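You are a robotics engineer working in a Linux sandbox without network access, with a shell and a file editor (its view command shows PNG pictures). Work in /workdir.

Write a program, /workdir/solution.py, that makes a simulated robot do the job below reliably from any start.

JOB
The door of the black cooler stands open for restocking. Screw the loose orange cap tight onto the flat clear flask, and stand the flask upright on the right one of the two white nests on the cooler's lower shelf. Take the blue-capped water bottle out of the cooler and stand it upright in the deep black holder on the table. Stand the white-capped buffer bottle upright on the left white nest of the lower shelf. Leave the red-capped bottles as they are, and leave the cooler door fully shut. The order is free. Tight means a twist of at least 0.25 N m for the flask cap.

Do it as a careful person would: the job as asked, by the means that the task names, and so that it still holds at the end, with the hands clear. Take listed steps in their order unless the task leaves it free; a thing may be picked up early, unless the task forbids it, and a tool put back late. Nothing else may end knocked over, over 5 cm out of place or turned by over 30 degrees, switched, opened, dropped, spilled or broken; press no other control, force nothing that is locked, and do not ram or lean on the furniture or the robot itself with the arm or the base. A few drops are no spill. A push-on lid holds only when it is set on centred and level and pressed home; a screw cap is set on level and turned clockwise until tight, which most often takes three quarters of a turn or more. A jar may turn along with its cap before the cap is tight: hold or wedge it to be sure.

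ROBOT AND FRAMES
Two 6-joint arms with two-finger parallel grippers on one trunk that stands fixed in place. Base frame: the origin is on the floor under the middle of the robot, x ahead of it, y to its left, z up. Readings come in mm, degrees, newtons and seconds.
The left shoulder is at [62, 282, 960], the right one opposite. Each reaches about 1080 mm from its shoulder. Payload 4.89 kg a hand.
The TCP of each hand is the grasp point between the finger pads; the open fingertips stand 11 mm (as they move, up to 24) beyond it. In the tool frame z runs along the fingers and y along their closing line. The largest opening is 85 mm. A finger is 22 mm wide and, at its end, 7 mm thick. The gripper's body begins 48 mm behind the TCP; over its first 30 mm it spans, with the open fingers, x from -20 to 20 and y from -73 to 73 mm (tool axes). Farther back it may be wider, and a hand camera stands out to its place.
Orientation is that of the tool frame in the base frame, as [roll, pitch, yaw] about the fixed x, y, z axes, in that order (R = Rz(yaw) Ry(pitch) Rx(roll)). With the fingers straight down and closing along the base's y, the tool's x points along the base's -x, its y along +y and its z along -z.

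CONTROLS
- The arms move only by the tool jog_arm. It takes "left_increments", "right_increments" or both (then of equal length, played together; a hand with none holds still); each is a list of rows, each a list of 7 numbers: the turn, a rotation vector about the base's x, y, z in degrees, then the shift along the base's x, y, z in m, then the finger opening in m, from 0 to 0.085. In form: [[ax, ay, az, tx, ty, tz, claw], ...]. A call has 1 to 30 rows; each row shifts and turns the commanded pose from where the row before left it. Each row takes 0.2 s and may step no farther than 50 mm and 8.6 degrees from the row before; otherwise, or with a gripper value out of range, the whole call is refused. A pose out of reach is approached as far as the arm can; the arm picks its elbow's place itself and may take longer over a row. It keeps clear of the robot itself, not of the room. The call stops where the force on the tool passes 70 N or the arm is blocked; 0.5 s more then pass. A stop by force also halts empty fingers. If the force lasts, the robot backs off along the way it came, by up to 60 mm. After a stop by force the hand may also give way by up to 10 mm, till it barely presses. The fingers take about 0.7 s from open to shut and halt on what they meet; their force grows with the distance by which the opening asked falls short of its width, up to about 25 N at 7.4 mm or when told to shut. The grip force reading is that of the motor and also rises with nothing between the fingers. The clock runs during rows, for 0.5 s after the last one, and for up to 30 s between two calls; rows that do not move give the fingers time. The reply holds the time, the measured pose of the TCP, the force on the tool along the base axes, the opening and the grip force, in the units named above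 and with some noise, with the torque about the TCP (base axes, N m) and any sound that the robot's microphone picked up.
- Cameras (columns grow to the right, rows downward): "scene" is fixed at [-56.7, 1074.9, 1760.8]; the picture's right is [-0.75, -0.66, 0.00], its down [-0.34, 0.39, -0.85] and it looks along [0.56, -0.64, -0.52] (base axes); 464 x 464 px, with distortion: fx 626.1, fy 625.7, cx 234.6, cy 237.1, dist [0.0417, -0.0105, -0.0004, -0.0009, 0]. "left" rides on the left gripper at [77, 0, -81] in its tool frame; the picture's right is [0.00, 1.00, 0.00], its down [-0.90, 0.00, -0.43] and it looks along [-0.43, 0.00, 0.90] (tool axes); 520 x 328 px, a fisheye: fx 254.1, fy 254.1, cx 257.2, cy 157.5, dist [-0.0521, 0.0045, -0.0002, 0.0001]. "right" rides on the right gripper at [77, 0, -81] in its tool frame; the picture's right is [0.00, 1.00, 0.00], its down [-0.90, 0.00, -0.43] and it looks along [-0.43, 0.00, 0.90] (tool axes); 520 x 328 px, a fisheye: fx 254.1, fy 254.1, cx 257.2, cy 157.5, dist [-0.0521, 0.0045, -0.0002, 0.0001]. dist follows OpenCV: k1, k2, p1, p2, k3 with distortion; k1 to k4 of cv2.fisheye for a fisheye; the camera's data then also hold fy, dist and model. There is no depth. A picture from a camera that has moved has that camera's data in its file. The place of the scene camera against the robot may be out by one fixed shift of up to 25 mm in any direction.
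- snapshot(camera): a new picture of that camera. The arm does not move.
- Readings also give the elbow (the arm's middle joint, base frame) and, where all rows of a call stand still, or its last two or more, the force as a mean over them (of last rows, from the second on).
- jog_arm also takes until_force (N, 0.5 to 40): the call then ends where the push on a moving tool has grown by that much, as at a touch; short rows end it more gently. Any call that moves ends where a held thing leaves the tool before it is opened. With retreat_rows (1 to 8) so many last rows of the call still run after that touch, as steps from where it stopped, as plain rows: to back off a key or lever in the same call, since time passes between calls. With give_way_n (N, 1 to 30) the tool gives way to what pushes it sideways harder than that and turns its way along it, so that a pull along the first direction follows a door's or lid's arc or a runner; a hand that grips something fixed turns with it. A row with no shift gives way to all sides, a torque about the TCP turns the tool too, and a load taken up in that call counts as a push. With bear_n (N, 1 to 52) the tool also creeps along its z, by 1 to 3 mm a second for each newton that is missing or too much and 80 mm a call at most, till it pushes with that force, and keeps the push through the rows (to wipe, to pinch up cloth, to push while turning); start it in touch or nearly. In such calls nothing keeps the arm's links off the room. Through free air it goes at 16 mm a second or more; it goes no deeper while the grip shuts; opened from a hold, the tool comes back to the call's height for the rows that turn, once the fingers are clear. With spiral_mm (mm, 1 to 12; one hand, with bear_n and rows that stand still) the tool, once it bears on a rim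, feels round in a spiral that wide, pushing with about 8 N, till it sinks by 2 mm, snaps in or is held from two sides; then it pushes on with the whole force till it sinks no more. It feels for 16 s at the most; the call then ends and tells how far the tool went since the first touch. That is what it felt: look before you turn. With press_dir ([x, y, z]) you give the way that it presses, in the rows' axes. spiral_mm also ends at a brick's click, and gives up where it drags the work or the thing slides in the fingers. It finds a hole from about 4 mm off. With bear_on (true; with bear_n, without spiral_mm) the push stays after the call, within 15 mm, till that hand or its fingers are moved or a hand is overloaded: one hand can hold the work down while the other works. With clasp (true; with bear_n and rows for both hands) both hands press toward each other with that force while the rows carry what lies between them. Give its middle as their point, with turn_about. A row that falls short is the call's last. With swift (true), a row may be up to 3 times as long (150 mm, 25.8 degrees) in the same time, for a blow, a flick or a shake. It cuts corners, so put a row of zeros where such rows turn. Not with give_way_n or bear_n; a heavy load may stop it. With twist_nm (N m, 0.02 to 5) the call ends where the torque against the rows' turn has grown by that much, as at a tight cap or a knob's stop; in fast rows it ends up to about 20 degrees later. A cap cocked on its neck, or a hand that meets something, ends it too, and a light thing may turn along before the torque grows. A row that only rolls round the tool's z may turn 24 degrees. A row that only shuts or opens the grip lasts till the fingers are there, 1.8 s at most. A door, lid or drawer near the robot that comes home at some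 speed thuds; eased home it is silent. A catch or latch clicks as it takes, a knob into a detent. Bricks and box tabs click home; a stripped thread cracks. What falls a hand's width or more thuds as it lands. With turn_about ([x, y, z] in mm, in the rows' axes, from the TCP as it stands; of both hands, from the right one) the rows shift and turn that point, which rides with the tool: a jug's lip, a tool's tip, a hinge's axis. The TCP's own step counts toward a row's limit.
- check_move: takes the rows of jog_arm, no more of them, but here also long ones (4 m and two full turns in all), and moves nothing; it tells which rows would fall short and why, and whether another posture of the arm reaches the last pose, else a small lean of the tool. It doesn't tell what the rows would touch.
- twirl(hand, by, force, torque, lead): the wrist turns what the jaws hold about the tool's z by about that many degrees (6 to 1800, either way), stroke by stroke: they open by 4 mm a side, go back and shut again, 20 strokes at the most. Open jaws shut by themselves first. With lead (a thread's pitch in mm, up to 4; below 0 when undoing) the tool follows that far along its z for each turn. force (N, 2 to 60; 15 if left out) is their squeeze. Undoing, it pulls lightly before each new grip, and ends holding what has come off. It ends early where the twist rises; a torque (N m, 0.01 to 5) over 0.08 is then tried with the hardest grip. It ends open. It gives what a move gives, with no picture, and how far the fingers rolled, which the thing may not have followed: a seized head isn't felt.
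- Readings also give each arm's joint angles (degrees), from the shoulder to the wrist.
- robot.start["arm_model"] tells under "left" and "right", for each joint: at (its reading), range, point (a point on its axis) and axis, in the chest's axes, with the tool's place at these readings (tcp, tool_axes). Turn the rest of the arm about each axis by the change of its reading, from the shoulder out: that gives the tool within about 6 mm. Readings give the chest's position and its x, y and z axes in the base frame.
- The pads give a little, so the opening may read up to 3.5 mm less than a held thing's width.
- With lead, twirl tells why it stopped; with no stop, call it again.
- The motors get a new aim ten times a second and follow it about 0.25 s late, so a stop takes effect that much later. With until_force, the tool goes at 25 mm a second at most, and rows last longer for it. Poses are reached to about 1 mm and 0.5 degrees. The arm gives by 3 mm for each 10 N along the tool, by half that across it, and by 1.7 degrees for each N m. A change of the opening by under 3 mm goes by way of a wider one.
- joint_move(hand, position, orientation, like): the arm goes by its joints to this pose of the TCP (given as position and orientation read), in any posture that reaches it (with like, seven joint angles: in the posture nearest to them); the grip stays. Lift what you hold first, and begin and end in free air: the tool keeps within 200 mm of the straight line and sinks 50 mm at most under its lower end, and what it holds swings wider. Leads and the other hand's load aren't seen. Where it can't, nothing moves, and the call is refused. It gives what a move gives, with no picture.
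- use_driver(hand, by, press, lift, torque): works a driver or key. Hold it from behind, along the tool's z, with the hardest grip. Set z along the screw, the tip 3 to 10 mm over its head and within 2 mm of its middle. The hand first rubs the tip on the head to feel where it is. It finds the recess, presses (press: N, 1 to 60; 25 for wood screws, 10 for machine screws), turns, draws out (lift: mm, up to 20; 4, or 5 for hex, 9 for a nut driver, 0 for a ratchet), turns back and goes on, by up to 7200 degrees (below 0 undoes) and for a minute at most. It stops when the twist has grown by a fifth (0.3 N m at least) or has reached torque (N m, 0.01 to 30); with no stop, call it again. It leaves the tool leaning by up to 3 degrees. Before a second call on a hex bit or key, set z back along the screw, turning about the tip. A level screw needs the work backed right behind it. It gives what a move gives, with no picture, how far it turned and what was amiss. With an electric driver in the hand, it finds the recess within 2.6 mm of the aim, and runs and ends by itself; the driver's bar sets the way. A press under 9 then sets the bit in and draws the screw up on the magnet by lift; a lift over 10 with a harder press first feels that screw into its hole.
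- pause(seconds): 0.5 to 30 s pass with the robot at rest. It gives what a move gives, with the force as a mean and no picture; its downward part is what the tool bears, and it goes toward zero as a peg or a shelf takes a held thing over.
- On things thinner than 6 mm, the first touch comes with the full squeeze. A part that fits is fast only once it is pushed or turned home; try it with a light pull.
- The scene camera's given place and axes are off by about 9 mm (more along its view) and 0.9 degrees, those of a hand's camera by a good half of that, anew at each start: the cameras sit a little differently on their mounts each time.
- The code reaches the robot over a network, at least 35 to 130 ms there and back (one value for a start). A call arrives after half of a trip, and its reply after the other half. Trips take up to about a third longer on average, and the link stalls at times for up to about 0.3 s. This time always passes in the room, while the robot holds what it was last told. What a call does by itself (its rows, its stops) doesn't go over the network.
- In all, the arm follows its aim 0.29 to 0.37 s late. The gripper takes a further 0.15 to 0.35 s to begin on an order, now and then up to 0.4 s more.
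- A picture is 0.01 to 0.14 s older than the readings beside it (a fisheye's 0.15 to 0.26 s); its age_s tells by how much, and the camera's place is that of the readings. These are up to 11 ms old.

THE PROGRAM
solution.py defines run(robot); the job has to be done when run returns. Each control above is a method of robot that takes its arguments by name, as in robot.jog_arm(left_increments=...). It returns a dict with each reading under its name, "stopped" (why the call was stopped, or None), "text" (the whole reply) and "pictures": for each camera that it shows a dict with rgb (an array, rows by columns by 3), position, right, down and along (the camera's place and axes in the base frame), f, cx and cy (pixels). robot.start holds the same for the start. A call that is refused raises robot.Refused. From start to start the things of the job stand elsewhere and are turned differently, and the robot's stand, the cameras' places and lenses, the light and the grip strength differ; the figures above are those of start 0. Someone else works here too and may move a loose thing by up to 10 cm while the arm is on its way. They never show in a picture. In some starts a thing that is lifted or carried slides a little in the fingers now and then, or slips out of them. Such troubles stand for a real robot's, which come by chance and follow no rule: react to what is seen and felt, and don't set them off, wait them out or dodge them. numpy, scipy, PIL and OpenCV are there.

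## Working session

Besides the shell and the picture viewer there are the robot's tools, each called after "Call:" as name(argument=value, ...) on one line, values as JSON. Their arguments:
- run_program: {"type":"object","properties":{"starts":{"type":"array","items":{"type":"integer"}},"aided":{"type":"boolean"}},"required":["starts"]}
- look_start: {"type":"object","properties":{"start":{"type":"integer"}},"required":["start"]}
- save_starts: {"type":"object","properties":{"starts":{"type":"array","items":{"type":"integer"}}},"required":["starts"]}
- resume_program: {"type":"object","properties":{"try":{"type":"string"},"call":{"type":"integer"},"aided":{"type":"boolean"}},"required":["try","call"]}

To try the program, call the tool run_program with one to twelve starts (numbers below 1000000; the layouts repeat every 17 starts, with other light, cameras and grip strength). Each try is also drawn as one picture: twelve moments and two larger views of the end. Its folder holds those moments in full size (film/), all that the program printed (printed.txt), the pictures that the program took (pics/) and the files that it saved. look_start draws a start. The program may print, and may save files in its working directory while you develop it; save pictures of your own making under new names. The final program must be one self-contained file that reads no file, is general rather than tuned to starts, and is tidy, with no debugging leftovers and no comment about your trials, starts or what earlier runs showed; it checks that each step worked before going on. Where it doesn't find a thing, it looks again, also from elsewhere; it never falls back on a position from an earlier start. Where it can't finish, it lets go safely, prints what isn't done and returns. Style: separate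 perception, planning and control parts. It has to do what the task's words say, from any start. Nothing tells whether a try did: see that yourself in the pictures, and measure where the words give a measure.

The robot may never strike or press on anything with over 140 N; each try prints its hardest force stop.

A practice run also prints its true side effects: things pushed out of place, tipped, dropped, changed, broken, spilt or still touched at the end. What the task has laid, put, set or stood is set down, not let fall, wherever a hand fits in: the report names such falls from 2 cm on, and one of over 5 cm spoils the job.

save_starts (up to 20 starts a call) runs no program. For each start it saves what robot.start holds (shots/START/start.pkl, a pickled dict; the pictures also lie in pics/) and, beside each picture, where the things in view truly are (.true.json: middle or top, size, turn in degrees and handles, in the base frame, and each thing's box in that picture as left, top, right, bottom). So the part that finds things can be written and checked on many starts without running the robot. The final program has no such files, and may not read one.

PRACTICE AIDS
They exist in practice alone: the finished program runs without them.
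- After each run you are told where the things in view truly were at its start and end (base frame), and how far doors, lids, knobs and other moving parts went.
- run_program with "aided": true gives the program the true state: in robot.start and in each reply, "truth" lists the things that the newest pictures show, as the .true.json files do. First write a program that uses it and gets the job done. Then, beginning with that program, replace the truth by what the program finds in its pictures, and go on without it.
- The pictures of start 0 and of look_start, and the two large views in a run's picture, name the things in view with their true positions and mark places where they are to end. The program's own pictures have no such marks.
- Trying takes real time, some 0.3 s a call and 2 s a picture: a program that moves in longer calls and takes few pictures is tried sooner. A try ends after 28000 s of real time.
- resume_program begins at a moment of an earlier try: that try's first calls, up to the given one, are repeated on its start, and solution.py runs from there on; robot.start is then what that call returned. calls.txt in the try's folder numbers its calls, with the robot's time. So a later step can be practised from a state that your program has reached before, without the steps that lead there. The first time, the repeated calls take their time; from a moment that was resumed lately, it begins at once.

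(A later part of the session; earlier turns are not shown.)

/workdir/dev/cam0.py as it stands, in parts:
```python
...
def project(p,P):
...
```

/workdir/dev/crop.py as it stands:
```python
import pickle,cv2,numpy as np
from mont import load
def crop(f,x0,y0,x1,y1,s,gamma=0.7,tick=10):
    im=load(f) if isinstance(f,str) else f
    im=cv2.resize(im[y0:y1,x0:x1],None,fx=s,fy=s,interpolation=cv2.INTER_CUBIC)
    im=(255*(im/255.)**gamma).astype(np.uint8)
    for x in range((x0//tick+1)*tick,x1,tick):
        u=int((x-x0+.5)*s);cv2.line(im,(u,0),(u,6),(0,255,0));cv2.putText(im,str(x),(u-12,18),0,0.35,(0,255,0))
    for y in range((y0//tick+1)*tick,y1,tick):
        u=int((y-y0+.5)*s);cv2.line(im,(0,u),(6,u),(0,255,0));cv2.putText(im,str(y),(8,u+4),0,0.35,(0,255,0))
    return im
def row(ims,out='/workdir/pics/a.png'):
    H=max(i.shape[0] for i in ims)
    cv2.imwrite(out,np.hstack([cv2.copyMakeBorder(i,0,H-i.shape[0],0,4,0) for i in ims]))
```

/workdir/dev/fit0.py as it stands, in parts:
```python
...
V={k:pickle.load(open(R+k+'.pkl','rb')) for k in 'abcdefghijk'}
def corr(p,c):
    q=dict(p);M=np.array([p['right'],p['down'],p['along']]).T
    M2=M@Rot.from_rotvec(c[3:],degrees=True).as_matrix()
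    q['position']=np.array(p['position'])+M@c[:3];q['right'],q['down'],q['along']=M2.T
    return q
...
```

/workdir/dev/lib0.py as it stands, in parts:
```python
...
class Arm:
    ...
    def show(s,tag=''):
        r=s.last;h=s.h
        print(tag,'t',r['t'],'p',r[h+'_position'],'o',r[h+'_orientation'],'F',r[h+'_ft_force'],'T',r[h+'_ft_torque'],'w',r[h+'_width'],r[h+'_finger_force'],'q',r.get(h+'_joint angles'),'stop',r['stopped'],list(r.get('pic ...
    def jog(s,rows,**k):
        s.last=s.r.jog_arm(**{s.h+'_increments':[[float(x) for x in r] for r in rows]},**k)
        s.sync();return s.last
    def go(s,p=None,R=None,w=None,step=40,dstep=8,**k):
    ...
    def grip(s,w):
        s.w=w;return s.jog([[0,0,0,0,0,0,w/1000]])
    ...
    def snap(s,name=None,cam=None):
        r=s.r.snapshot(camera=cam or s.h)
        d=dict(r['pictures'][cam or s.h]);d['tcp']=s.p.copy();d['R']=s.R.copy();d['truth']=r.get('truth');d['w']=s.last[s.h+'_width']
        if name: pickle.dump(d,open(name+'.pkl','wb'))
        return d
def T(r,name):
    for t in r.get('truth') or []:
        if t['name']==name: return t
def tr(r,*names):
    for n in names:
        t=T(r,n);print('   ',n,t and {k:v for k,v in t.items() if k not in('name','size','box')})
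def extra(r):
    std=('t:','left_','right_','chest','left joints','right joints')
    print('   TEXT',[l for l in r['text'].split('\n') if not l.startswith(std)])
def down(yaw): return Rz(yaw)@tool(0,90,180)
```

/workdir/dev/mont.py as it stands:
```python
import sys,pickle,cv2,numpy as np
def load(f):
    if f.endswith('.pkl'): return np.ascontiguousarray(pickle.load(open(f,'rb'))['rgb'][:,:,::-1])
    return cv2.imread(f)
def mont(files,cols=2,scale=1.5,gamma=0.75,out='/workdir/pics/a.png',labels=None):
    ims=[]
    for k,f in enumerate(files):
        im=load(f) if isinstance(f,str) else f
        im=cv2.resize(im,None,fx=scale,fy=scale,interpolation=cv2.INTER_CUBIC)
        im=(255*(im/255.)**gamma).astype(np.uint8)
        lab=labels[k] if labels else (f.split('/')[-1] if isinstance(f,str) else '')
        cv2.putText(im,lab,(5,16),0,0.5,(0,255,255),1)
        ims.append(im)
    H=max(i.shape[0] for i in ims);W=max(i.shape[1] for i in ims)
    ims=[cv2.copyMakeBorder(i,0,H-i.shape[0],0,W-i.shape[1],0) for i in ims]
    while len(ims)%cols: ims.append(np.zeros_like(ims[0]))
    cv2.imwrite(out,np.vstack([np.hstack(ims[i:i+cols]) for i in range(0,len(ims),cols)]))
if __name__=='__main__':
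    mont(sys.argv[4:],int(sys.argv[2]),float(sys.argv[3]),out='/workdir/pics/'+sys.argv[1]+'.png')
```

Call:
resume_program(try="runs/004_start0", call=23, aided=true)

```text
start 0: the program ran to its end; ended at 74 s after 25 calls; force stops 0; side effects: none; picture: runs/005_start0/film.png
truly, at the start (base frame, mm): culture flask middle [867.0, 376.0, 878.0], turned 23.0 degrees; lower right cooler nest top [800.0, -135.0, 1015.0], turned -90.0 degrees; sterile water bottle middle [800.0, 0.0, 1103.0], turned -90.0 degrees; deep plate holder seat top [690.0, 372.0, 806.0], turned -90.0 degrees; buffer bottle middle [697.0, 603.0, 888.0], turned 81.0 degrees; lower left cooler nest top [800.0, 0.0, 1015.0], turned -90.0 degrees; cooler door middle [408.0, -206.0, 1289.0], turned to 65.0 degrees (shut 0.0, open 120.0)
truly, at the end (base frame, mm): culture flask middle [865.0, 388.0, 878.0], turned 174.0 degrees; lower right cooler nest top [800.0, -135.0, 1015.0], turned -90.0 degrees; sterile water bottle middle [800.0, 0.0, 1103.0], turned -90.0 degrees; deep plate holder seat top [690.0, 372.0, 806.0], turned -90.0 degrees; buffer bottle middle [697.0, 603.0, 888.0], turned 81.0 degrees; lower left cooler nest top [800.0, 0.0, 1015.0], turned -90.0 degrees; cooler door middle [408.0, -206.0, 1289.0], turned to 65.0 degrees (shut 0.0, open 120.0); flask cap middle [865.0, 388.0, 953.0], turned -11.0 degrees; deep plate holder middle [690.0, 372.0, 821.0], turned -90.0 degrees; bottle cap middle [697.0, 603.0, 969.0], turned 81.0 degrees; medium bottle middle [900.0, 145.0, 1089.0], turned -86.0 degrees; bottle cap middle [900.0, 145.0, 1170.0], turned -86.0 degrees; bottle cap middle [800.0, 0.0, 1184.0], turned -90.0 degrees
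truly, parts that move: cooler door turns from 0 (shut) to 120 (open) degrees: 65 at the start, 65 to 65 on the way, 65 at the end
 47.2, 0.0, 54.1, 102.4, 90.6, -153.9] stop None []
   TEXT []
    flask cap {'centre': [869.0, 377.0, 953.0], 'yaw': 32.0, 'tilt': 0, 'foot_top_z': [944.0, 961.0]}
    culture flask {'centre': [869.0, 377.0, 878.0], 'yaw': -142.0, 'tilt': 0, 'foot_top_z': [800.0, 956.0]}
12 t 53.4 p [869.5, 376.7, 932.1] o [-179.7, -1.3, 28.7] F [-0.7, 1.0, 40.5] T [0.13, 0.05, 0.15] w 27.5 24.5 q [-6.2, 47.3, 0.0, 54.0, 102.4, 90.8, -157.6] stop None []
   TEXT []
    flask cap {'centre': [869.0, 376.0, 952.0], 'yaw': 28.0, 'tilt': 1, 'foot_top_z': [944.0, 961.0]}
    culture flask {'centre': [869.0, 377.0, 878.0], 'yaw': -146.0, 'tilt': 0, 'foot_top_z': [799.0, 956.0]}
13 t 54.8 p [869.8, 377.4, 931.8] o [-179.7, -1.2, 24.3] F [0.2, 1.0, 39.6] T [0.15, -0.13, 0.18] w 27.5 25.5 q [-6.3, 47.3, 0.0, 54.0, 102.4, 90.7, -162.0] stop None []
   TEXT []
    flask cap {'centre': [869.0, 377.0, 953.0], 'yaw': 24.0, 'tilt': 0, 'foot_top_z': [944.0, 961.0]}
    culture flask {'centre': [869.0, 378.0, 878.0], 'yaw': -150.0, 'tilt': 0, 'foot_top_z': [799.0, 956.0]}
14 t 56.2 p [869.8, 376.8, 931.5] o [-179.6, -1.3, 20.4] F [0.6, 0.8, 40.1] T [0.05, 0.02, 0.13] w 27.5 24.5 q [-6.3, 47.3, 0.0, 54.2, 102.6, 90.7, -165.9] stop None []
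   TEXT []
    flask cap {'centre': [869.0, 376.0, 952.0], 'yaw': 20.0, 'tilt': 1, 'foot_top_z': [944.0, 961.0]}
    culture flask {'centre': [869.0, 377.0, 878.0], 'yaw': -154.0, 'tilt': 1, 'foot_top_z': [799.0, 956.0]}
15 t 57.5 p [870.1, 377.3, 931.4] o [-179.7, -1.2, 16.5] F [-0.6, 1.7, 39.3] T [0.17, -0.13, 0.17] w 27.5 24.5 q [-6.3, 47.3, 0.0, 54.1, 102.5, 90.5, -169.8] stop None []
   TEXT []
    flask cap {'centre': [870.0, 377.0, 953.0], 'yaw': 16.0, 'tilt': 0, 'foot_top_z': [944.0, 961.0]}
    culture flask {'centre': [870.0, 378.0, 878.0], 'yaw': -158.0, 'tilt': 0, 'foot_top_z': [799.0, 956.0]}
    flask cap {'centre': [867.0, 384.0, 953.0], 'yaw': 11.0, 'tilt': 3, 'foot_top_z': [944.0, 962.0]}
    culture flask {'centre': [868.0, 380.0, 879.0], 'yaw': -163.0, 'tilt': 3, 'foot_top_z': [800.0, 957.0]}
 t 66.8 p [689.2, 372.9, 844.9] o [-179.8, 0.1, 179.9] F [-1.3, 0.5, 0.2] T [-0.02, -0.01, 0.02] w 0.3 20.4 q [-8.1, 29.4, 0.0, 99.0, 128.5, 89.8, -8.2] stop None []
 t 71.0 p [640.5, 370.3, 844.4] o [-179.8, 0.1, 179.9] F [-0.4, 0.3, 0.0] T [-0.01, 0.02, 0.0] w 0.3 20.1 q [-8.5, 24.2, 0.0, 107.6, 131.9, 89.8, -8.6] stop None []
   TEXT []
    deep plate holder {'centre': [690.0, 372.0, 821.0], 'yaw': -90.0, 'tilt': 0, 'foot_top_z': [800.0, 842.0]}
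```

```bash
cd /workdir/dev; grep -v TEXT ../runs/005_start0/printed.txt | head -22 | cut -c1-130
```

```text
 t 33.9 p [868.6, 376.0, 971.8] o [179.9, -0.4, 80.2] F [0.1, -2.4, 13.7] T [0.12, -0.15, 0.01] w 28.1 25.1 q [-6.3, 46.5, 0.0, 49
 t 35.6 p [868.6, 374.9, 967.9] o [179.2, -0.2, 80.0] F [0.0, -2.1, 34.9] T [-0.08, 0.04, -0.02] w 28.1 23.8 q [-6.4, 46.3, 0.0, 5
    flask cap {'centre': [869.0, 375.0, 953.0], 'yaw': 81.0, 'tilt': 1, 'foot_top_z': [944.0, 962.0]}
    culture flask {'centre': [869.0, 375.0, 878.0], 'yaw': -119.0, 'tilt': 1, 'foot_top_z': [800.0, 956.0]}
0 t 37.0 p [868.6, 375.4, 964.3] o [179.1, -0.3, 76.1] F [0.2, -1.0, 35.1] T [-0.02, 0.03, 0.05] w 27.9 24.5 q [-6.4, 46.2, 0.0, 5
    flask cap {'centre': [869.0, 375.0, 953.0], 'yaw': 78.0, 'tilt': 1, 'foot_top_z': [944.0, 961.0]}
    culture flask {'centre': [869.0, 375.0, 878.0], 'yaw': -120.0, 'tilt': 1, 'foot_top_z': [800.0, 956.0]}
1 t 38.4 p [869.2, 375.2, 959.7] o [179.3, -0.4, 72.0] F [-0.1, -0.5, 35.1] T [0.06, 0.02, -0.01] w 27.9 24.7 q [-6.3, 46.6, 0.0, 
    flask cap {'centre': [869.0, 375.0, 953.0], 'yaw': 75.0, 'tilt': 0, 'foot_top_z': [944.0, 961.0]}
    culture flask {'centre': [870.0, 375.0, 878.0], 'yaw': -120.0, 'tilt': 0, 'foot_top_z': [800.0, 956.0]}
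2 t 39.8 p [869.0, 375.4, 955.7] o [179.1, -0.5, 67.9] F [0.9, -2.3, 35.1] T [0.0, 0.06, 0.02] w 27.9 25.2 q [-6.4, 46.5, 0.0, 52.
    flask cap {'centre': [869.0, 375.0, 953.0], 'yaw': 70.0, 'tilt': 1, 'foot_top_z': [944.0, 961.0]}
    culture flask {'centre': [869.0, 375.0, 878.0], 'yaw': -120.0, 'tilt': 0, 'foot_top_z': [800.0, 956.0]}
3 t 41.1 p [869.0, 375.6, 951.2] o [179.3, -0.7, 64.2] F [0.7, -0.7, 34.4] T [0.04, 0.02, 0.06] w 27.9 24.9 q [-6.3, 46.7, 0.0, 52
    flask cap {'centre': [869.0, 375.0, 953.0], 'yaw': 66.0, 'tilt': 0, 'foot_top_z': [944.0, 961.0]}
    culture flask {'centre': [869.0, 375.0, 878.0], 'yaw': -120.0, 'tilt': 0, 'foot_top_z': [800.0, 956.0]}
4 t 42.5 p [869.2, 375.7, 947.0] o [179.4, -0.4, 59.9] F [0.1, -0.9, 33.4] T [0.0, -0.01, 0.05] w 27.9 24.5 q [-6.4, 46.9, 0.0, 52
    flask cap {'centre': [869.0, 375.0, 953.0], 'yaw': 62.0, 'tilt': 0, 'foot_top_z': [944.0, 961.0]}
    culture flask {'centre': [869.0, 375.0, 878.0], 'yaw': -120.0, 'tilt': 0, 'foot_top_z': [800.0, 956.0]}
5 t 43.9 p [869.0, 375.5, 936.4] o [179.9, -0.4, 56.0] F [1.3, -1.2, 24.6] T [0.0, -0.04, 0.04] w 28.2 22.9 q [-6.3, 47.4, 0.0, 52
    flask cap {'centre': [869.0, 375.0, 953.0], 'yaw': 56.0, 'tilt': 0, 'foot_top_z': [944.0, 961.0]}
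    culture flask {'centre': [869.0, 375.0, 878.0], 'yaw': -121.0, 'tilt': 0, 'foot_top_z': [800.0, 956.0]}
```

```bash
cd /workdir/dev; cat > ex4.py <<'E'
def run(robot):
    L=Arm(robot,'left')
    L.go((700,430,1080),down(0));L.go((800,480,1050),down(0));r=robot.snapshot(camera='left')
    c=np.array(T(r,'flask cap')['centre']);F=T(r,'culture flask');f=np.array(F['centre']);h=np.array(T(r,'deep plate holder seat')['top'])
    y=F['yaw']
    L.go((f[0],f[1],1020),down(y),w=50);L.go((f[0],f[1],963),step=15);L.show();L.grip(0);L.show();L.snap('neck')
    L.go(L.p+[0,0,70]);L.show();r=robot.pause(seconds=1);print(r['left_ft_force']);tr(r,'culture flask')
    L.go((h[0],h[1],1030),down(0));L.go((h[0],h[1],980));L.go((h[0],h[1],960),step=3,until_force=3);L.show();d=L.snap('in');tr(d,'culture flask')
    for i in range(14):
        L.jog([[0,0,-4,0,0,0,0]]*2,twist_nm=0.4);L.show(i);extra(L.last);tr(L.last,'culture flask','deep plate holder')
        if L.last['stopped']: break
    L.snap('wedged')
    L.jog([[0,0,4,0,0,0,0]]*3);L.show();tr(L.last,'culture flask','deep plate holder')
    L.go(R=down(0));L.show();tr(L.last,'culture flask','deep plate holder')
    L.go(L.p+[0,40,0],step=3,until_force=8);L.show();tr(L.last,'culture flask','deep plate holder')
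E
cat lib0.py ex4.py > ../solution.py
```

```text
(no output)
```

Call:
run_program(starts=[0], aided=true)

```text
start 0: the program ran to its end; ended at 42 s after 31 calls; force stops 0; side effects: flask is still touched; picture: runs/006_start0/film.png
truly, at the start (base frame, mm): culture flask middle [867.0, 376.0, 878.0], turned 23.0 degrees; lower right cooler nest top [800.0, -135.0, 1015.0], turned -90.0 degrees; sterile water bottle middle [800.0, 0.0, 1103.0], turned -90.0 degrees; deep plate holder seat top [690.0, 372.0, 806.0], turned -90.0 degrees; buffer bottle middle [697.0, 603.0, 888.0], turned 81.0 degrees; lower left cooler nest top [800.0, 0.0, 1015.0], turned -90.0 degrees; cooler door middle [408.0, -206.0, 1289.0], turned to 65.0 degrees (shut 0.0, open 120.0)
truly, at the end (base frame, mm): culture flask middle [690.0, 412.0, 884.0], turned 0.0 degrees; lower right cooler nest top [800.0, -135.0, 1015.0], turned -90.0 degrees; sterile water bottle middle [800.0, 0.0, 1103.0], turned -90.0 degrees; deep plate holder seat top [690.0, 387.0, 806.0], turned -90.0 degrees; buffer bottle middle [697.0, 603.0, 888.0], turned 81.0 degrees; lower left cooler nest top [800.0, 0.0, 1015.0], turned -90.0 degrees; cooler door middle [408.0, -206.0, 1289.0], turned to 65.0 degrees (shut 0.0, open 120.0); deep plate holder middle [690.0, 387.0, 821.0], turned -90.0 degrees; bottle cap middle [697.0, 603.0, 969.0], turned 81.0 degrees; flask cap middle [850.0, 500.0, 808.0], turned -90.0 degrees; medium bottle middle [900.0, 145.0, 1089.0], turned -86.0 degrees; bottle cap middle [900.0, 145.0, 1170.0], turned -86.0 degrees
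truly, parts that move: cooler door turns from 0 (shut) to 120 (open) degrees: 65 at the start, 65 to 65 on the way, 65 at the end
lt': 0, 'foot_top_z': [806.0, 963.0]}
    deep plate holder {'centre': [690.0, 372.0, 821.0], 'yaw': -90.0, 'tilt': 0, 'foot_top_z': [800.0, 842.0]}
11 t 31.0 p [690.8, 371.5, 969.4] o [179.7, 0.0, 84.2] F [-0.2, -0.8, -0.2] T [0.0, 0.01, 0.02] w 10.9 24.8 q [-7.9, 21.1, 0.0, 90.7, 112.0, 89.9, -103.7] stop None []
   TEXT []
    culture flask {'centre': [691.0, 372.0, 884.0], 'yaw': -96.0, 'tilt': 0, 'foot_top_z': [806.0, 962.0]}
    deep plate holder {'centre': [690.0, 372.0, 821.0], 'yaw': -90.0, 'tilt': 0, 'foot_top_z': [800.0, 842.0]}
12 t 32.2 p [690.8, 371.5, 969.4] o [179.9, -0.1, 76.2] F [0.1, 0.0, -0.2] T [-0.03, 0.0, -0.01] w 10.9 25.3 q [-7.8, 21.2, 0.0, 90.6, 111.9, 90.0, -111.7] stop None []
   TEXT []
    culture flask {'centre': [691.0, 372.0, 884.0], 'yaw': -104.0, 'tilt': 0, 'foot_top_z': [806.0, 963.0]}
    deep plate holder {'centre': [690.0, 372.0, 821.0], 'yaw': -90.0, 'tilt': 0, 'foot_top_z': [800.0, 842.0]}
13 t 33.3 p [690.9, 371.5, 969.4] o [179.8, 0.0, 68.2] F [0.7, 0.1, 0.1] T [-0.05, -0.05, -0.01] w 10.9 25.0 q [-7.9, 21.2, 0.0, 90.6, 111.9, 89.9, -119.6] stop None []
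   TEXT []
    culture flask {'centre': [691.0, 372.0, 884.0], 'yaw': -112.0, 'tilt': 0, 'foot_top_z': [806.0, 962.0]}
    deep plate holder {'centre': [690.0, 372.0, 821.0], 'yaw': -90.0, 'tilt': 0, 'foot_top_z': [800.0, 842.0]}
 t 34.8 p [690.8, 371.5, 969.3] o [179.9, 0.0, 80.1] F [0.7, -0.9, -1.1] T [0.03, 0.01, 0.01] w 10.9 24.6 q [-7.9, 21.2, 0.0, 90.5, 111.8, 90.0, -107.8] stop None []
    culture flask {'centre': [691.0, 372.0, 884.0], 'yaw': -100.0, 'tilt': 0, 'foot_top_z': [806.0, 962.0]}
    deep plate holder {'centre': [690.0, 372.0, 821.0], 'yaw': -90.0, 'tilt': 0, 'foot_top_z': [800.0, 842.0]}
 t 38.2 p [691.2, 371.7, 969.4] o [-179.9, 0.0, 179.8] F [-0.4, 1.0, -0.4] T [-0.02, 0.01, -0.03] w 10.9 24.6 q [-7.9, 21.3, 0.0, 90.4, 111.6, 89.9, -8.0] stop None []
    culture flask {'centre': [690.0, 372.0, 884.0], 'yaw': 0.0, 'tilt': 0, 'foot_top_z': [806.0, 962.0]}
    deep plate holder {'centre': [690.0, 372.0, 821.0], 'yaw': -90.0, 'tilt': 0, 'foot_top_z': [800.0, 842.0]}
 t 41.8 p [690.6, 412.4, 969.0] o [-179.8, 0.0, 179.8] F [-0.3, -0.5, -0.6] T [-0.11, -0.04, 0.02] w 10.9 25.0 q [-11.7, 21.0, 0.0, 90.8, 111.7, 89.8, -11.8] stop None []
    culture flask {'centre': [690.0, 412.0, 884.0], 'yaw': 0.0, 'tilt': 0, 'foot_top_z': [806.0, 962.0]}
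    deep plate holder {'centre': [690.0, 387.0, 821.0], 'yaw': -90.0, 'tilt': 0, 'foot_top_z': [800.0, 842.0]}
```

```bash
cd /workdir/dev; grep -v 'TEXT \[\]' ../runs/006_start0/printed.txt | sed 's/ q \[.*\] stop/ stop/' | cut -c1-150
```

```text
 t 7.6 p [867.4, 376.1, 962.8] o [180.0, 0.3, -157.1] F [0.5, -0.7, -0.3] T [-0.01, 0.0, 0.01] w 50.2 0.0 stop None []
 t 9.3 p [867.5, 376.0, 962.9] o [180.0, 0.3, -157.1] F [0.6, 0.6, 0.4] T [-0.02, 0.03, -0.03] w 10.9 25.0 stop None []
 t 10.6 p [866.8, 375.6, 1033.3] o [180.0, 0.3, -157.1] F [-1.1, 0.3, 0.2] T [0.0, 0.03, 0.01] w 10.9 25.0 stop None []
[-0.1, -0.2, -0.4]
    culture flask {'centre': [866.0, 375.0, 948.0], 'yaw': 23.0, 'tilt': 0, 'foot_top_z': [870.0, 1026.0]}
 t 16.9 p [690.7, 372.0, 969.3] o [179.7, 0.1, -180.0] F [-0.5, -0.5, 1.2] T [-0.01, 0.0, -0.02] w 10.9 24.7 stop stopped in row 6 (left hand): the fo
    culture flask {'centre': [690.0, 373.0, 884.0], 'yaw': 0.0, 'tilt': 0, 'foot_top_z': [806.0, 962.0]}
0 t 18.2 p [690.9, 372.1, 969.4] o [-180.0, -0.1, 172.2] F [0.5, 0.7, 0.1] T [-0.01, -0.03, -0.05] w 10.9 24.6 stop None []
    culture flask {'centre': [690.0, 372.0, 884.0], 'yaw': -8.0, 'tilt': 0, 'foot_top_z': [806.0, 963.0]}
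    deep plate holder {'centre': [690.0, 372.0, 821.0], 'yaw': -90.0, 'tilt': 0, 'foot_top_z': [800.0, 842.0]}
1 t 19.3 p [690.9, 372.2, 969.4] o [179.9, -0.1, 164.3] F [0.0, 0.0, -0.4] T [0.03, -0.04, 0.0] w 10.9 24.7 stop None []
    culture flask {'centre': [690.0, 373.0, 884.0], 'yaw': -16.0, 'tilt': 0, 'foot_top_z': [806.0, 963.0]}
    deep plate holder {'centre': [690.0, 372.0, 821.0], 'yaw': -90.0, 'tilt': 0, 'foot_top_z': [800.0, 842.0]}
2 t 20.5 p [691.0, 372.2, 969.4] o [179.9, 0.0, 156.2] F [0.1, 0.5, -1.1] T [0.02, 0.02, 0.01] w 10.9 25.0 stop None []
    culture flask {'centre': [690.0, 373.0, 884.0], 'yaw': -24.0, 'tilt': 0, 'foot_top_z': [806.0, 962.0]}
    deep plate holder {'centre': [690.0, 372.0, 821.0], 'yaw': -90.0, 'tilt': 0, 'foot_top_z': [800.0, 842.0]}
3 t 21.6 p [690.4, 371.8, 969.4] o [179.8, 0.0, 148.4] F [-1.1, 0.3, 0.0] T [-0.05, 0.0, -0.01] w 10.9 24.8 stop None []
    culture flask {'centre': [690.0, 372.0, 884.0], 'yaw': -32.0, 'tilt': 0, 'foot_top_z': [806.0, 962.0]}
    deep plate holder {'centre': [690.0, 372.0, 821.0], 'yaw': -90.0, 'tilt': 0, 'foot_top_z': [800.0, 842.0]}
4 t 22.8 p [690.6, 372.0, 969.3] o [179.8, 0.1, 140.4] F [0.4, -0.6, -0.1] T [-0.02, -0.02, -0.04] w 10.9 25.4 stop None []
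    culture flask {'centre': [690.0, 373.0, 884.0], 'yaw': -40.0, 'tilt': 0, 'foot_top_z': [806.0, 962.0]}
    deep plate holder {'centre': [690.0, 372.0, 821.0], 'yaw': -90.0, 'tilt': 0, 'foot_top_z': [800.0, 842.0]}
5 t 24.0 p [690.6, 372.0, 969.3] o [179.8, 0.1, 132.3] F [-0.4, -0.3, -0.2] T [0.01, -0.06, 0.02] w 10.9 24.7 stop None []
    culture flask {'centre': [690.0, 373.0, 884.0], 'yaw': -48.0, 'tilt': 0, 'foot_top_z': [806.0, 962.0]}
    deep plate holder {'centre': [690.0, 372.0, 821.0], 'yaw': -90.0, 'tilt': 0, 'foot_top_z': [800.0, 842.0]}
6 t 25.1 p [690.8, 372.0, 969.5] o [179.7, -0.3, 124.2] F [0.8, 0.4, 0.5] T [-0.03, -0.05, 0.0] w 10.9 24.7 stop None []
    culture flask {'centre': [690.0, 373.0, 884.0], 'yaw': -56.0, 'tilt': 1, 'foot_top_z': [806.0, 963.0]}
    deep plate holder {'centre': [690.0, 372.0, 821.0], 'yaw': -90.0, 'tilt': 0, 'foot_top_z': [800.0, 842.0]}
7 t 26.3 p [690.9, 372.0, 969.5] o [179.9, -0.2, 116.1] F [-0.5, -0.5, -0.4] T [0.02, -0.01, -0.01] w 10.9 25.1 stop None []
    culture flask {'centre': [691.0, 373.0, 884.0], 'yaw': -64.0, 'tilt': 1, 'foot_top_z': [806.0, 963.0]}
    deep plate holder {'centre': [690.0, 372.0, 821.0], 'yaw': -90.0, 'tilt': 0, 'foot_top_z': [800.0, 842.0]}
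8 t 27.5 p [691.0, 372.0, 969.4] o [179.9, -0.1, 108.2] F [0.0, -0.6, 0.2] T [0.0, -0.06, -0.02] w 10.9 25.0 stop None []
    culture flask {'centre': [691.0, 373.0, 884.0], 'yaw': -72.0, 'tilt': 0, 'foot_top_z': [806.0, 963.0]}
    deep plate holder {'centre': [690.0, 372.0, 821.0], 'yaw': -90.0, 'tilt': 0, 'foot_top_z': [800.0, 842.0]}
9 t 28.6 p [691.0, 372.0, 969.4] o [179.8, -0.1, 100.2] F [0.2, -1.0, -0.2] T [-0.01, -0.04, -0.01] w 10.9 24.9 stop None []
    culture flask {'centre': [691.0, 373.0, 884.0], 'yaw': -80.0, 'tilt': 0, 'foot_top_z': [806.0, 963.0]}
    deep plate holder {'centre': [690.0, 372.0, 821.0], 'yaw': -90.0, 'tilt': 0, 'foot_top_z': [800.0, 842.0]}
10 t 29.8 p [690.7, 371.5, 969.4] o [179.8, 0.0, 92.3] F [0.8, 0.6, -0.1] T [-0.02, 0.02, -0.02] w 10.9 25.0 stop None []
    culture flask {'centre': [691.0, 372.0, 884.0], 'yaw': -88.0, 'tilt': 0, 'foot_top_z': [806.0, 963.0]}
    deep plate holder {'centre': [690.0, 372.0, 821.0], 'yaw': -90.0, 'tilt': 0, 'foot_top_z': [800.0, 842.0]}
11 t 31.0 p [690.8, 371.5, 969.4] o [179.7, 0.0, 84.2] F [-0.2, -0.8, -0.2] T [0.0, 0.01, 0.02] w 10.9 24.8 stop None []
    culture flask {'centre': [691.0, 372.0, 884.0], 'yaw': -96.0, 'tilt': 0, 'foot_top_z': [806.0, 962.0]}
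    deep plate holder {'centre': [690.0, 372.0, 821.0], 'yaw': -90.0, 'tilt': 0, 'foot_top_z': [800.0, 842.0]}
12 t 32.2 p [690.8, 371.5, 969.4] o [179.9, -0.1, 76.2] F [0.1, 0.0, -0.2] T [-0.03, 0.0, -0.01] w 10.9 25.3 stop None []
    culture flask {'centre': [691.0, 372.0, 884.0], 'yaw': -104.0, 'tilt': 0, 'foot_top_z': [806.0, 963.0]}
    deep plate holder {'centre': [690.0, 372.0, 821.0], 'yaw': -90.0, 'tilt': 0, 'foot_top_z': [800.0, 842.0]}
13 t 33.3 p [690.9, 371.5, 969.4] o [179.8, 0.0, 68.2] F [0.7, 0.1, 0.1] T [-0.05, -0.05, -0.01] w 10.9 25.0 stop None []
    culture flask {'centre': [691.0, 372.0, 884.0], 'yaw': -112.0, 'tilt': 0, 'foot_top_z': [806.0, 962.0]}
    deep plate holder {'centre': [690.0, 372.0, 821.0], 'yaw': -90.0, 'tilt': 0, 'foot_top_z': [800.0, 842.0]}
 t 34.8 p [690.8, 371.5, 969.3] o [179.9, 0.0, 80.1] F [0.7, -0.9, -1.1] T [0.03, 0.01, 0.01] w 10.9 24.6 stop None []
    culture flask {'centre': [691.0, 372.0, 884.0], 'yaw': -100.0, 'tilt': 0, 'foot_top_z': [806.0, 962.0]}
    deep plate holder {'centre': [690.0, 372.0, 821.0], 'yaw': -90.0, 'tilt': 0, 'foot_top_z': [800.0, 842.0]}
 t 38.2 p [691.2, 371.7, 969.4] o [-179.9, 0.0, 179.8] F [-0.4, 1.0, -0.4] T [-0.02, 0.01, -0.03] w 10.9 24.6 stop None []
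    culture flask {'centre': [690.0, 372.0, 884.0], 'yaw': 0.0, 'tilt': 0, 'foot_top_z': [806.0, 962.0]}
    deep plate holder {'centre': [690.0, 372.0, 821.0], 'yaw': -90.0, 'tilt': 0, 'foot_top_z': [800.0, 842.0]}
 t 41.8 p [690.6, 412.4, 969.0] o [-179.8, 0.0, 179.8] F [-0.3, -0.5, -0.6] T [-0.11, -0.04, 0.02] w 10.9 25.0 stop None []
    culture flask {'centre': [690.0, 412.0, 884.0], 'yaw': 0.0, 'tilt': 0, 'foot_top_z': [806.0, 962.0]}
    deep plate holder {'centre': [690.0, 387.0, 821.0], 'yaw': -90.0, 'tilt': 0, 'foot_top_z': [800.0, 842.0]}
```

```bash
cd /workdir/dev; cat > rect.py <<'E'
import numpy as np,cv2
from cam0 import project
def plane(p,o,a,b,ar,br,s=1.0,gamma=0.6,grid=50):
    """picture of the plane o+u*a+v*b; u to the right, v upward"""
    us=np.arange(ar[0],ar[1],s*np.sign(ar[1]-ar[0]));vs=np.arange(br[1],br[0],-s)
    U,Vv=np.meshgrid(us,vs);P=np.array(o)+U[...,None]*np.array(a)+Vv[...,None]*np.array(b)
    uv=project(p,P).astype(np.float32)
    im=cv2.remap(np.ascontiguousarray(p['rgb'][:,:,::-1]),uv[...,0],uv[...,1],cv2.INTER_CUBIC)
    im=(255*(im/255.)**gamma).astype(np.uint8)
    gu=[g for g in range(-2000,2000,grid) if min(ar)<g<max(ar)];gv=[g for g in range(-2000,2200,grid) if br[0]<g<br[1]]
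    for u in gu:
        for v in gv: cv2.drawMarker(im,(int(abs(u-ar[0])/s),int((br[1]-v)/s)),(0,255,0),0,5,1)
        cv2.putText(im,str(u),(int(abs(u-ar[0])/s)-12,im.shape[0]-4),0,0.35,(0,255,255),1)
    for v in gv: cv2.putText(im,str(v),(2,int((br[1]-v)/s)+4),0,0.35,(0,255,255),1)
    return im
E
python3 - <<'E'
from fit0 import *
from rect import plane
from crop import row
c=np.load('c0.npy')
a=plane(corr(V['i'],c),(0,0,1015),(0,1,0),(1,0,0),(90,-220),(700,900),0.4,grid=20,gamma=1)
b=plane(corr(V['h'],c),(0,0,1001),(0,1,0),(1,0,0),(260,-360),(680,1080),0.8)
d=plane(corr(V['j'],c),(722,0,0),(0,1,0),(0,0,1),(320,-420),(950,1600),1.2)
e=plane(corr(V['h'],c),(700,0,0),(0,1,0),(0,0,1),(320,-420),(750,1300),1.0)
row([a,b],'/workdir/pics/a.png');x=cv2.imread('/workdir/pics/a.png');row([d,e],'/workdir/pics/b.png');y=cv2.imread('/workdir/pics/b.png')
W=max(x.shape[1],y.shape[1]);cv2.imwrite('/workdir/pics/a.png',np.vstack([cv2.copyMakeBorder(i,0,0,0,W-i.shape[1],0) for i in (x,y)]))
E
```

```text
(no output)
```

View /workdir/pics/a.png

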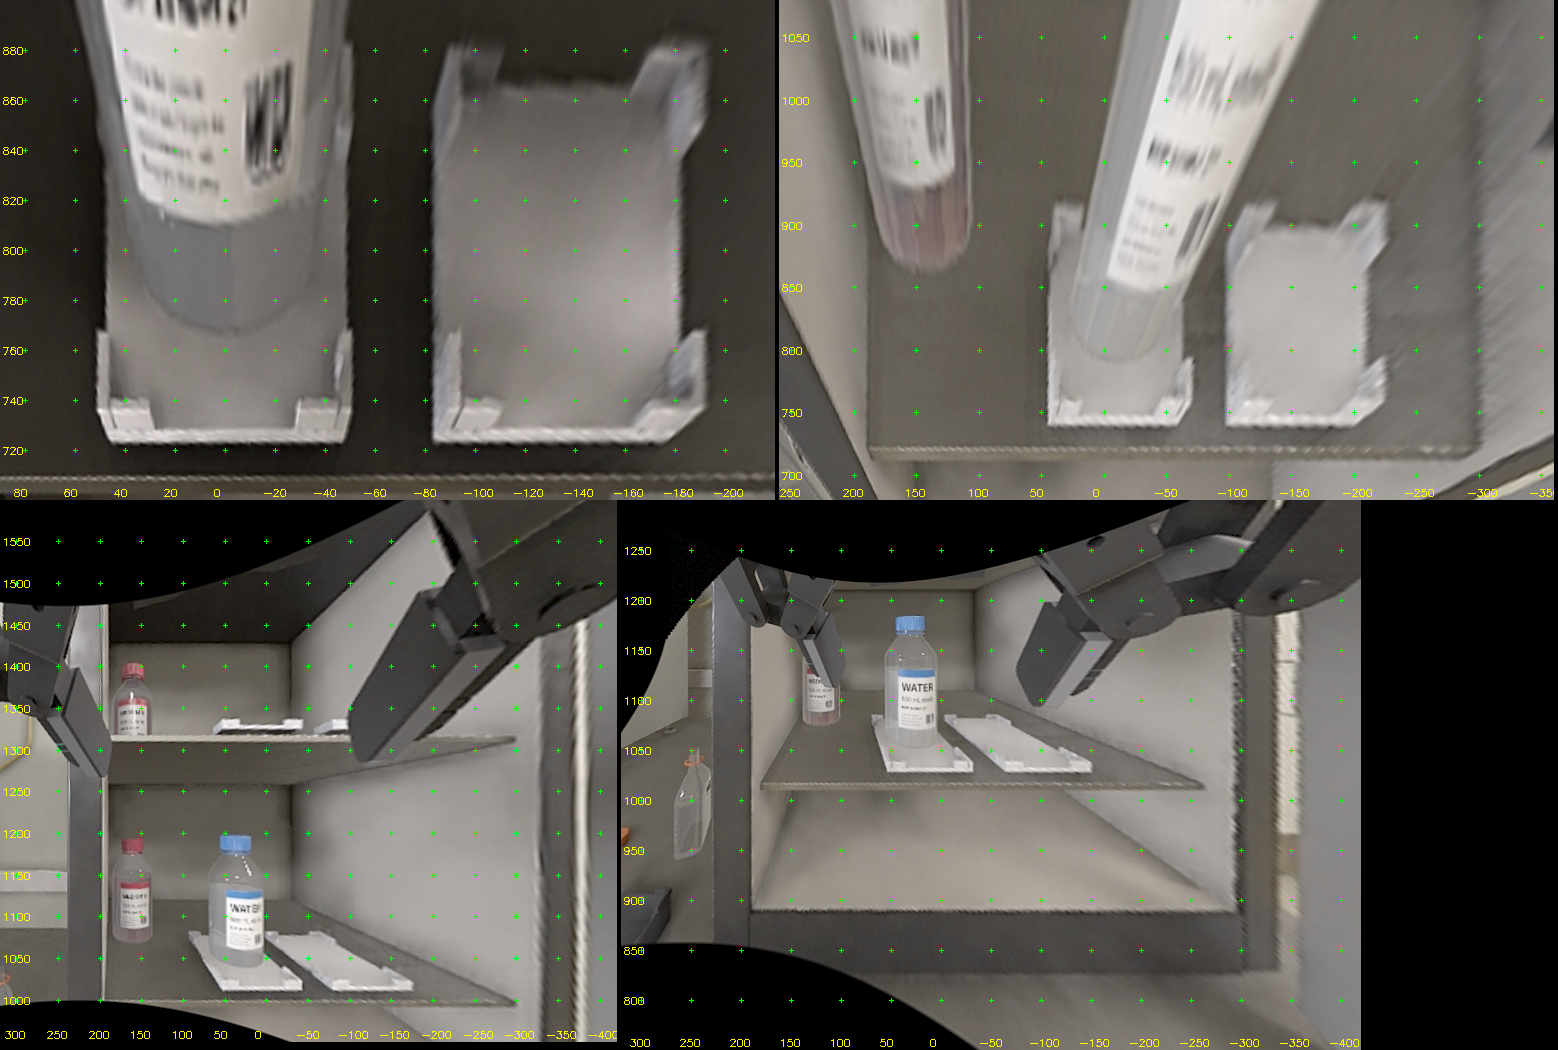

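```bash
cd /workdir/dev; python3 - <<'E'
from fit0 import *
from rect import plane
from crop import row
c=np.load('c0.npy')
S=lambda i,cam='scene':pickle.load(open(f'../shots/{i}/start.pkl','rb'))['pictures'][cam]
u=np.array([-np.sin(np.radians(65)),np.cos(np.radians(65)),0]);n=np.array([-np.cos(np.radians(65)),-np.sin(np.radians(65)),0])
a=plane(S(16),np.array([666,-341,0])-30*n,u,(0,0,1),(-80,660),(750,1850),1.8,grid=100)
b=plane(corr(V['k'],c),np.array([666,-341,0])-30*n,u,(0,0,1),(-80,660),(750,1850),1.8,grid=100)
d=plane(S(3),(0,0,797),(0,1,0),(1,0,0),(500,-500),(-100,700),1.6,grid=100)
row([a,b,d])
E
python3 - <<'E'
import pickle,cv2,numpy as np
from mont import mont
mont([f'../shots/{i}/pics/000_right.png' for i in (3,7,4)],3,1.0,out='/workdir/pics/b.png',labels=['3','7','4'])
x=cv2.imread('/workdir/pics/a.png');y=cv2.imread('/workdir/pics/b.png')
W=max(x.shape[1],y.shape[1]);cv2.imwrite('/workdir/pics/a.png',np.vstack([cv2.copyMakeBorder(i,0,0,0,W-i.shape[1],0) for i in (x,y)]))
E
```

```text
(no output)
```

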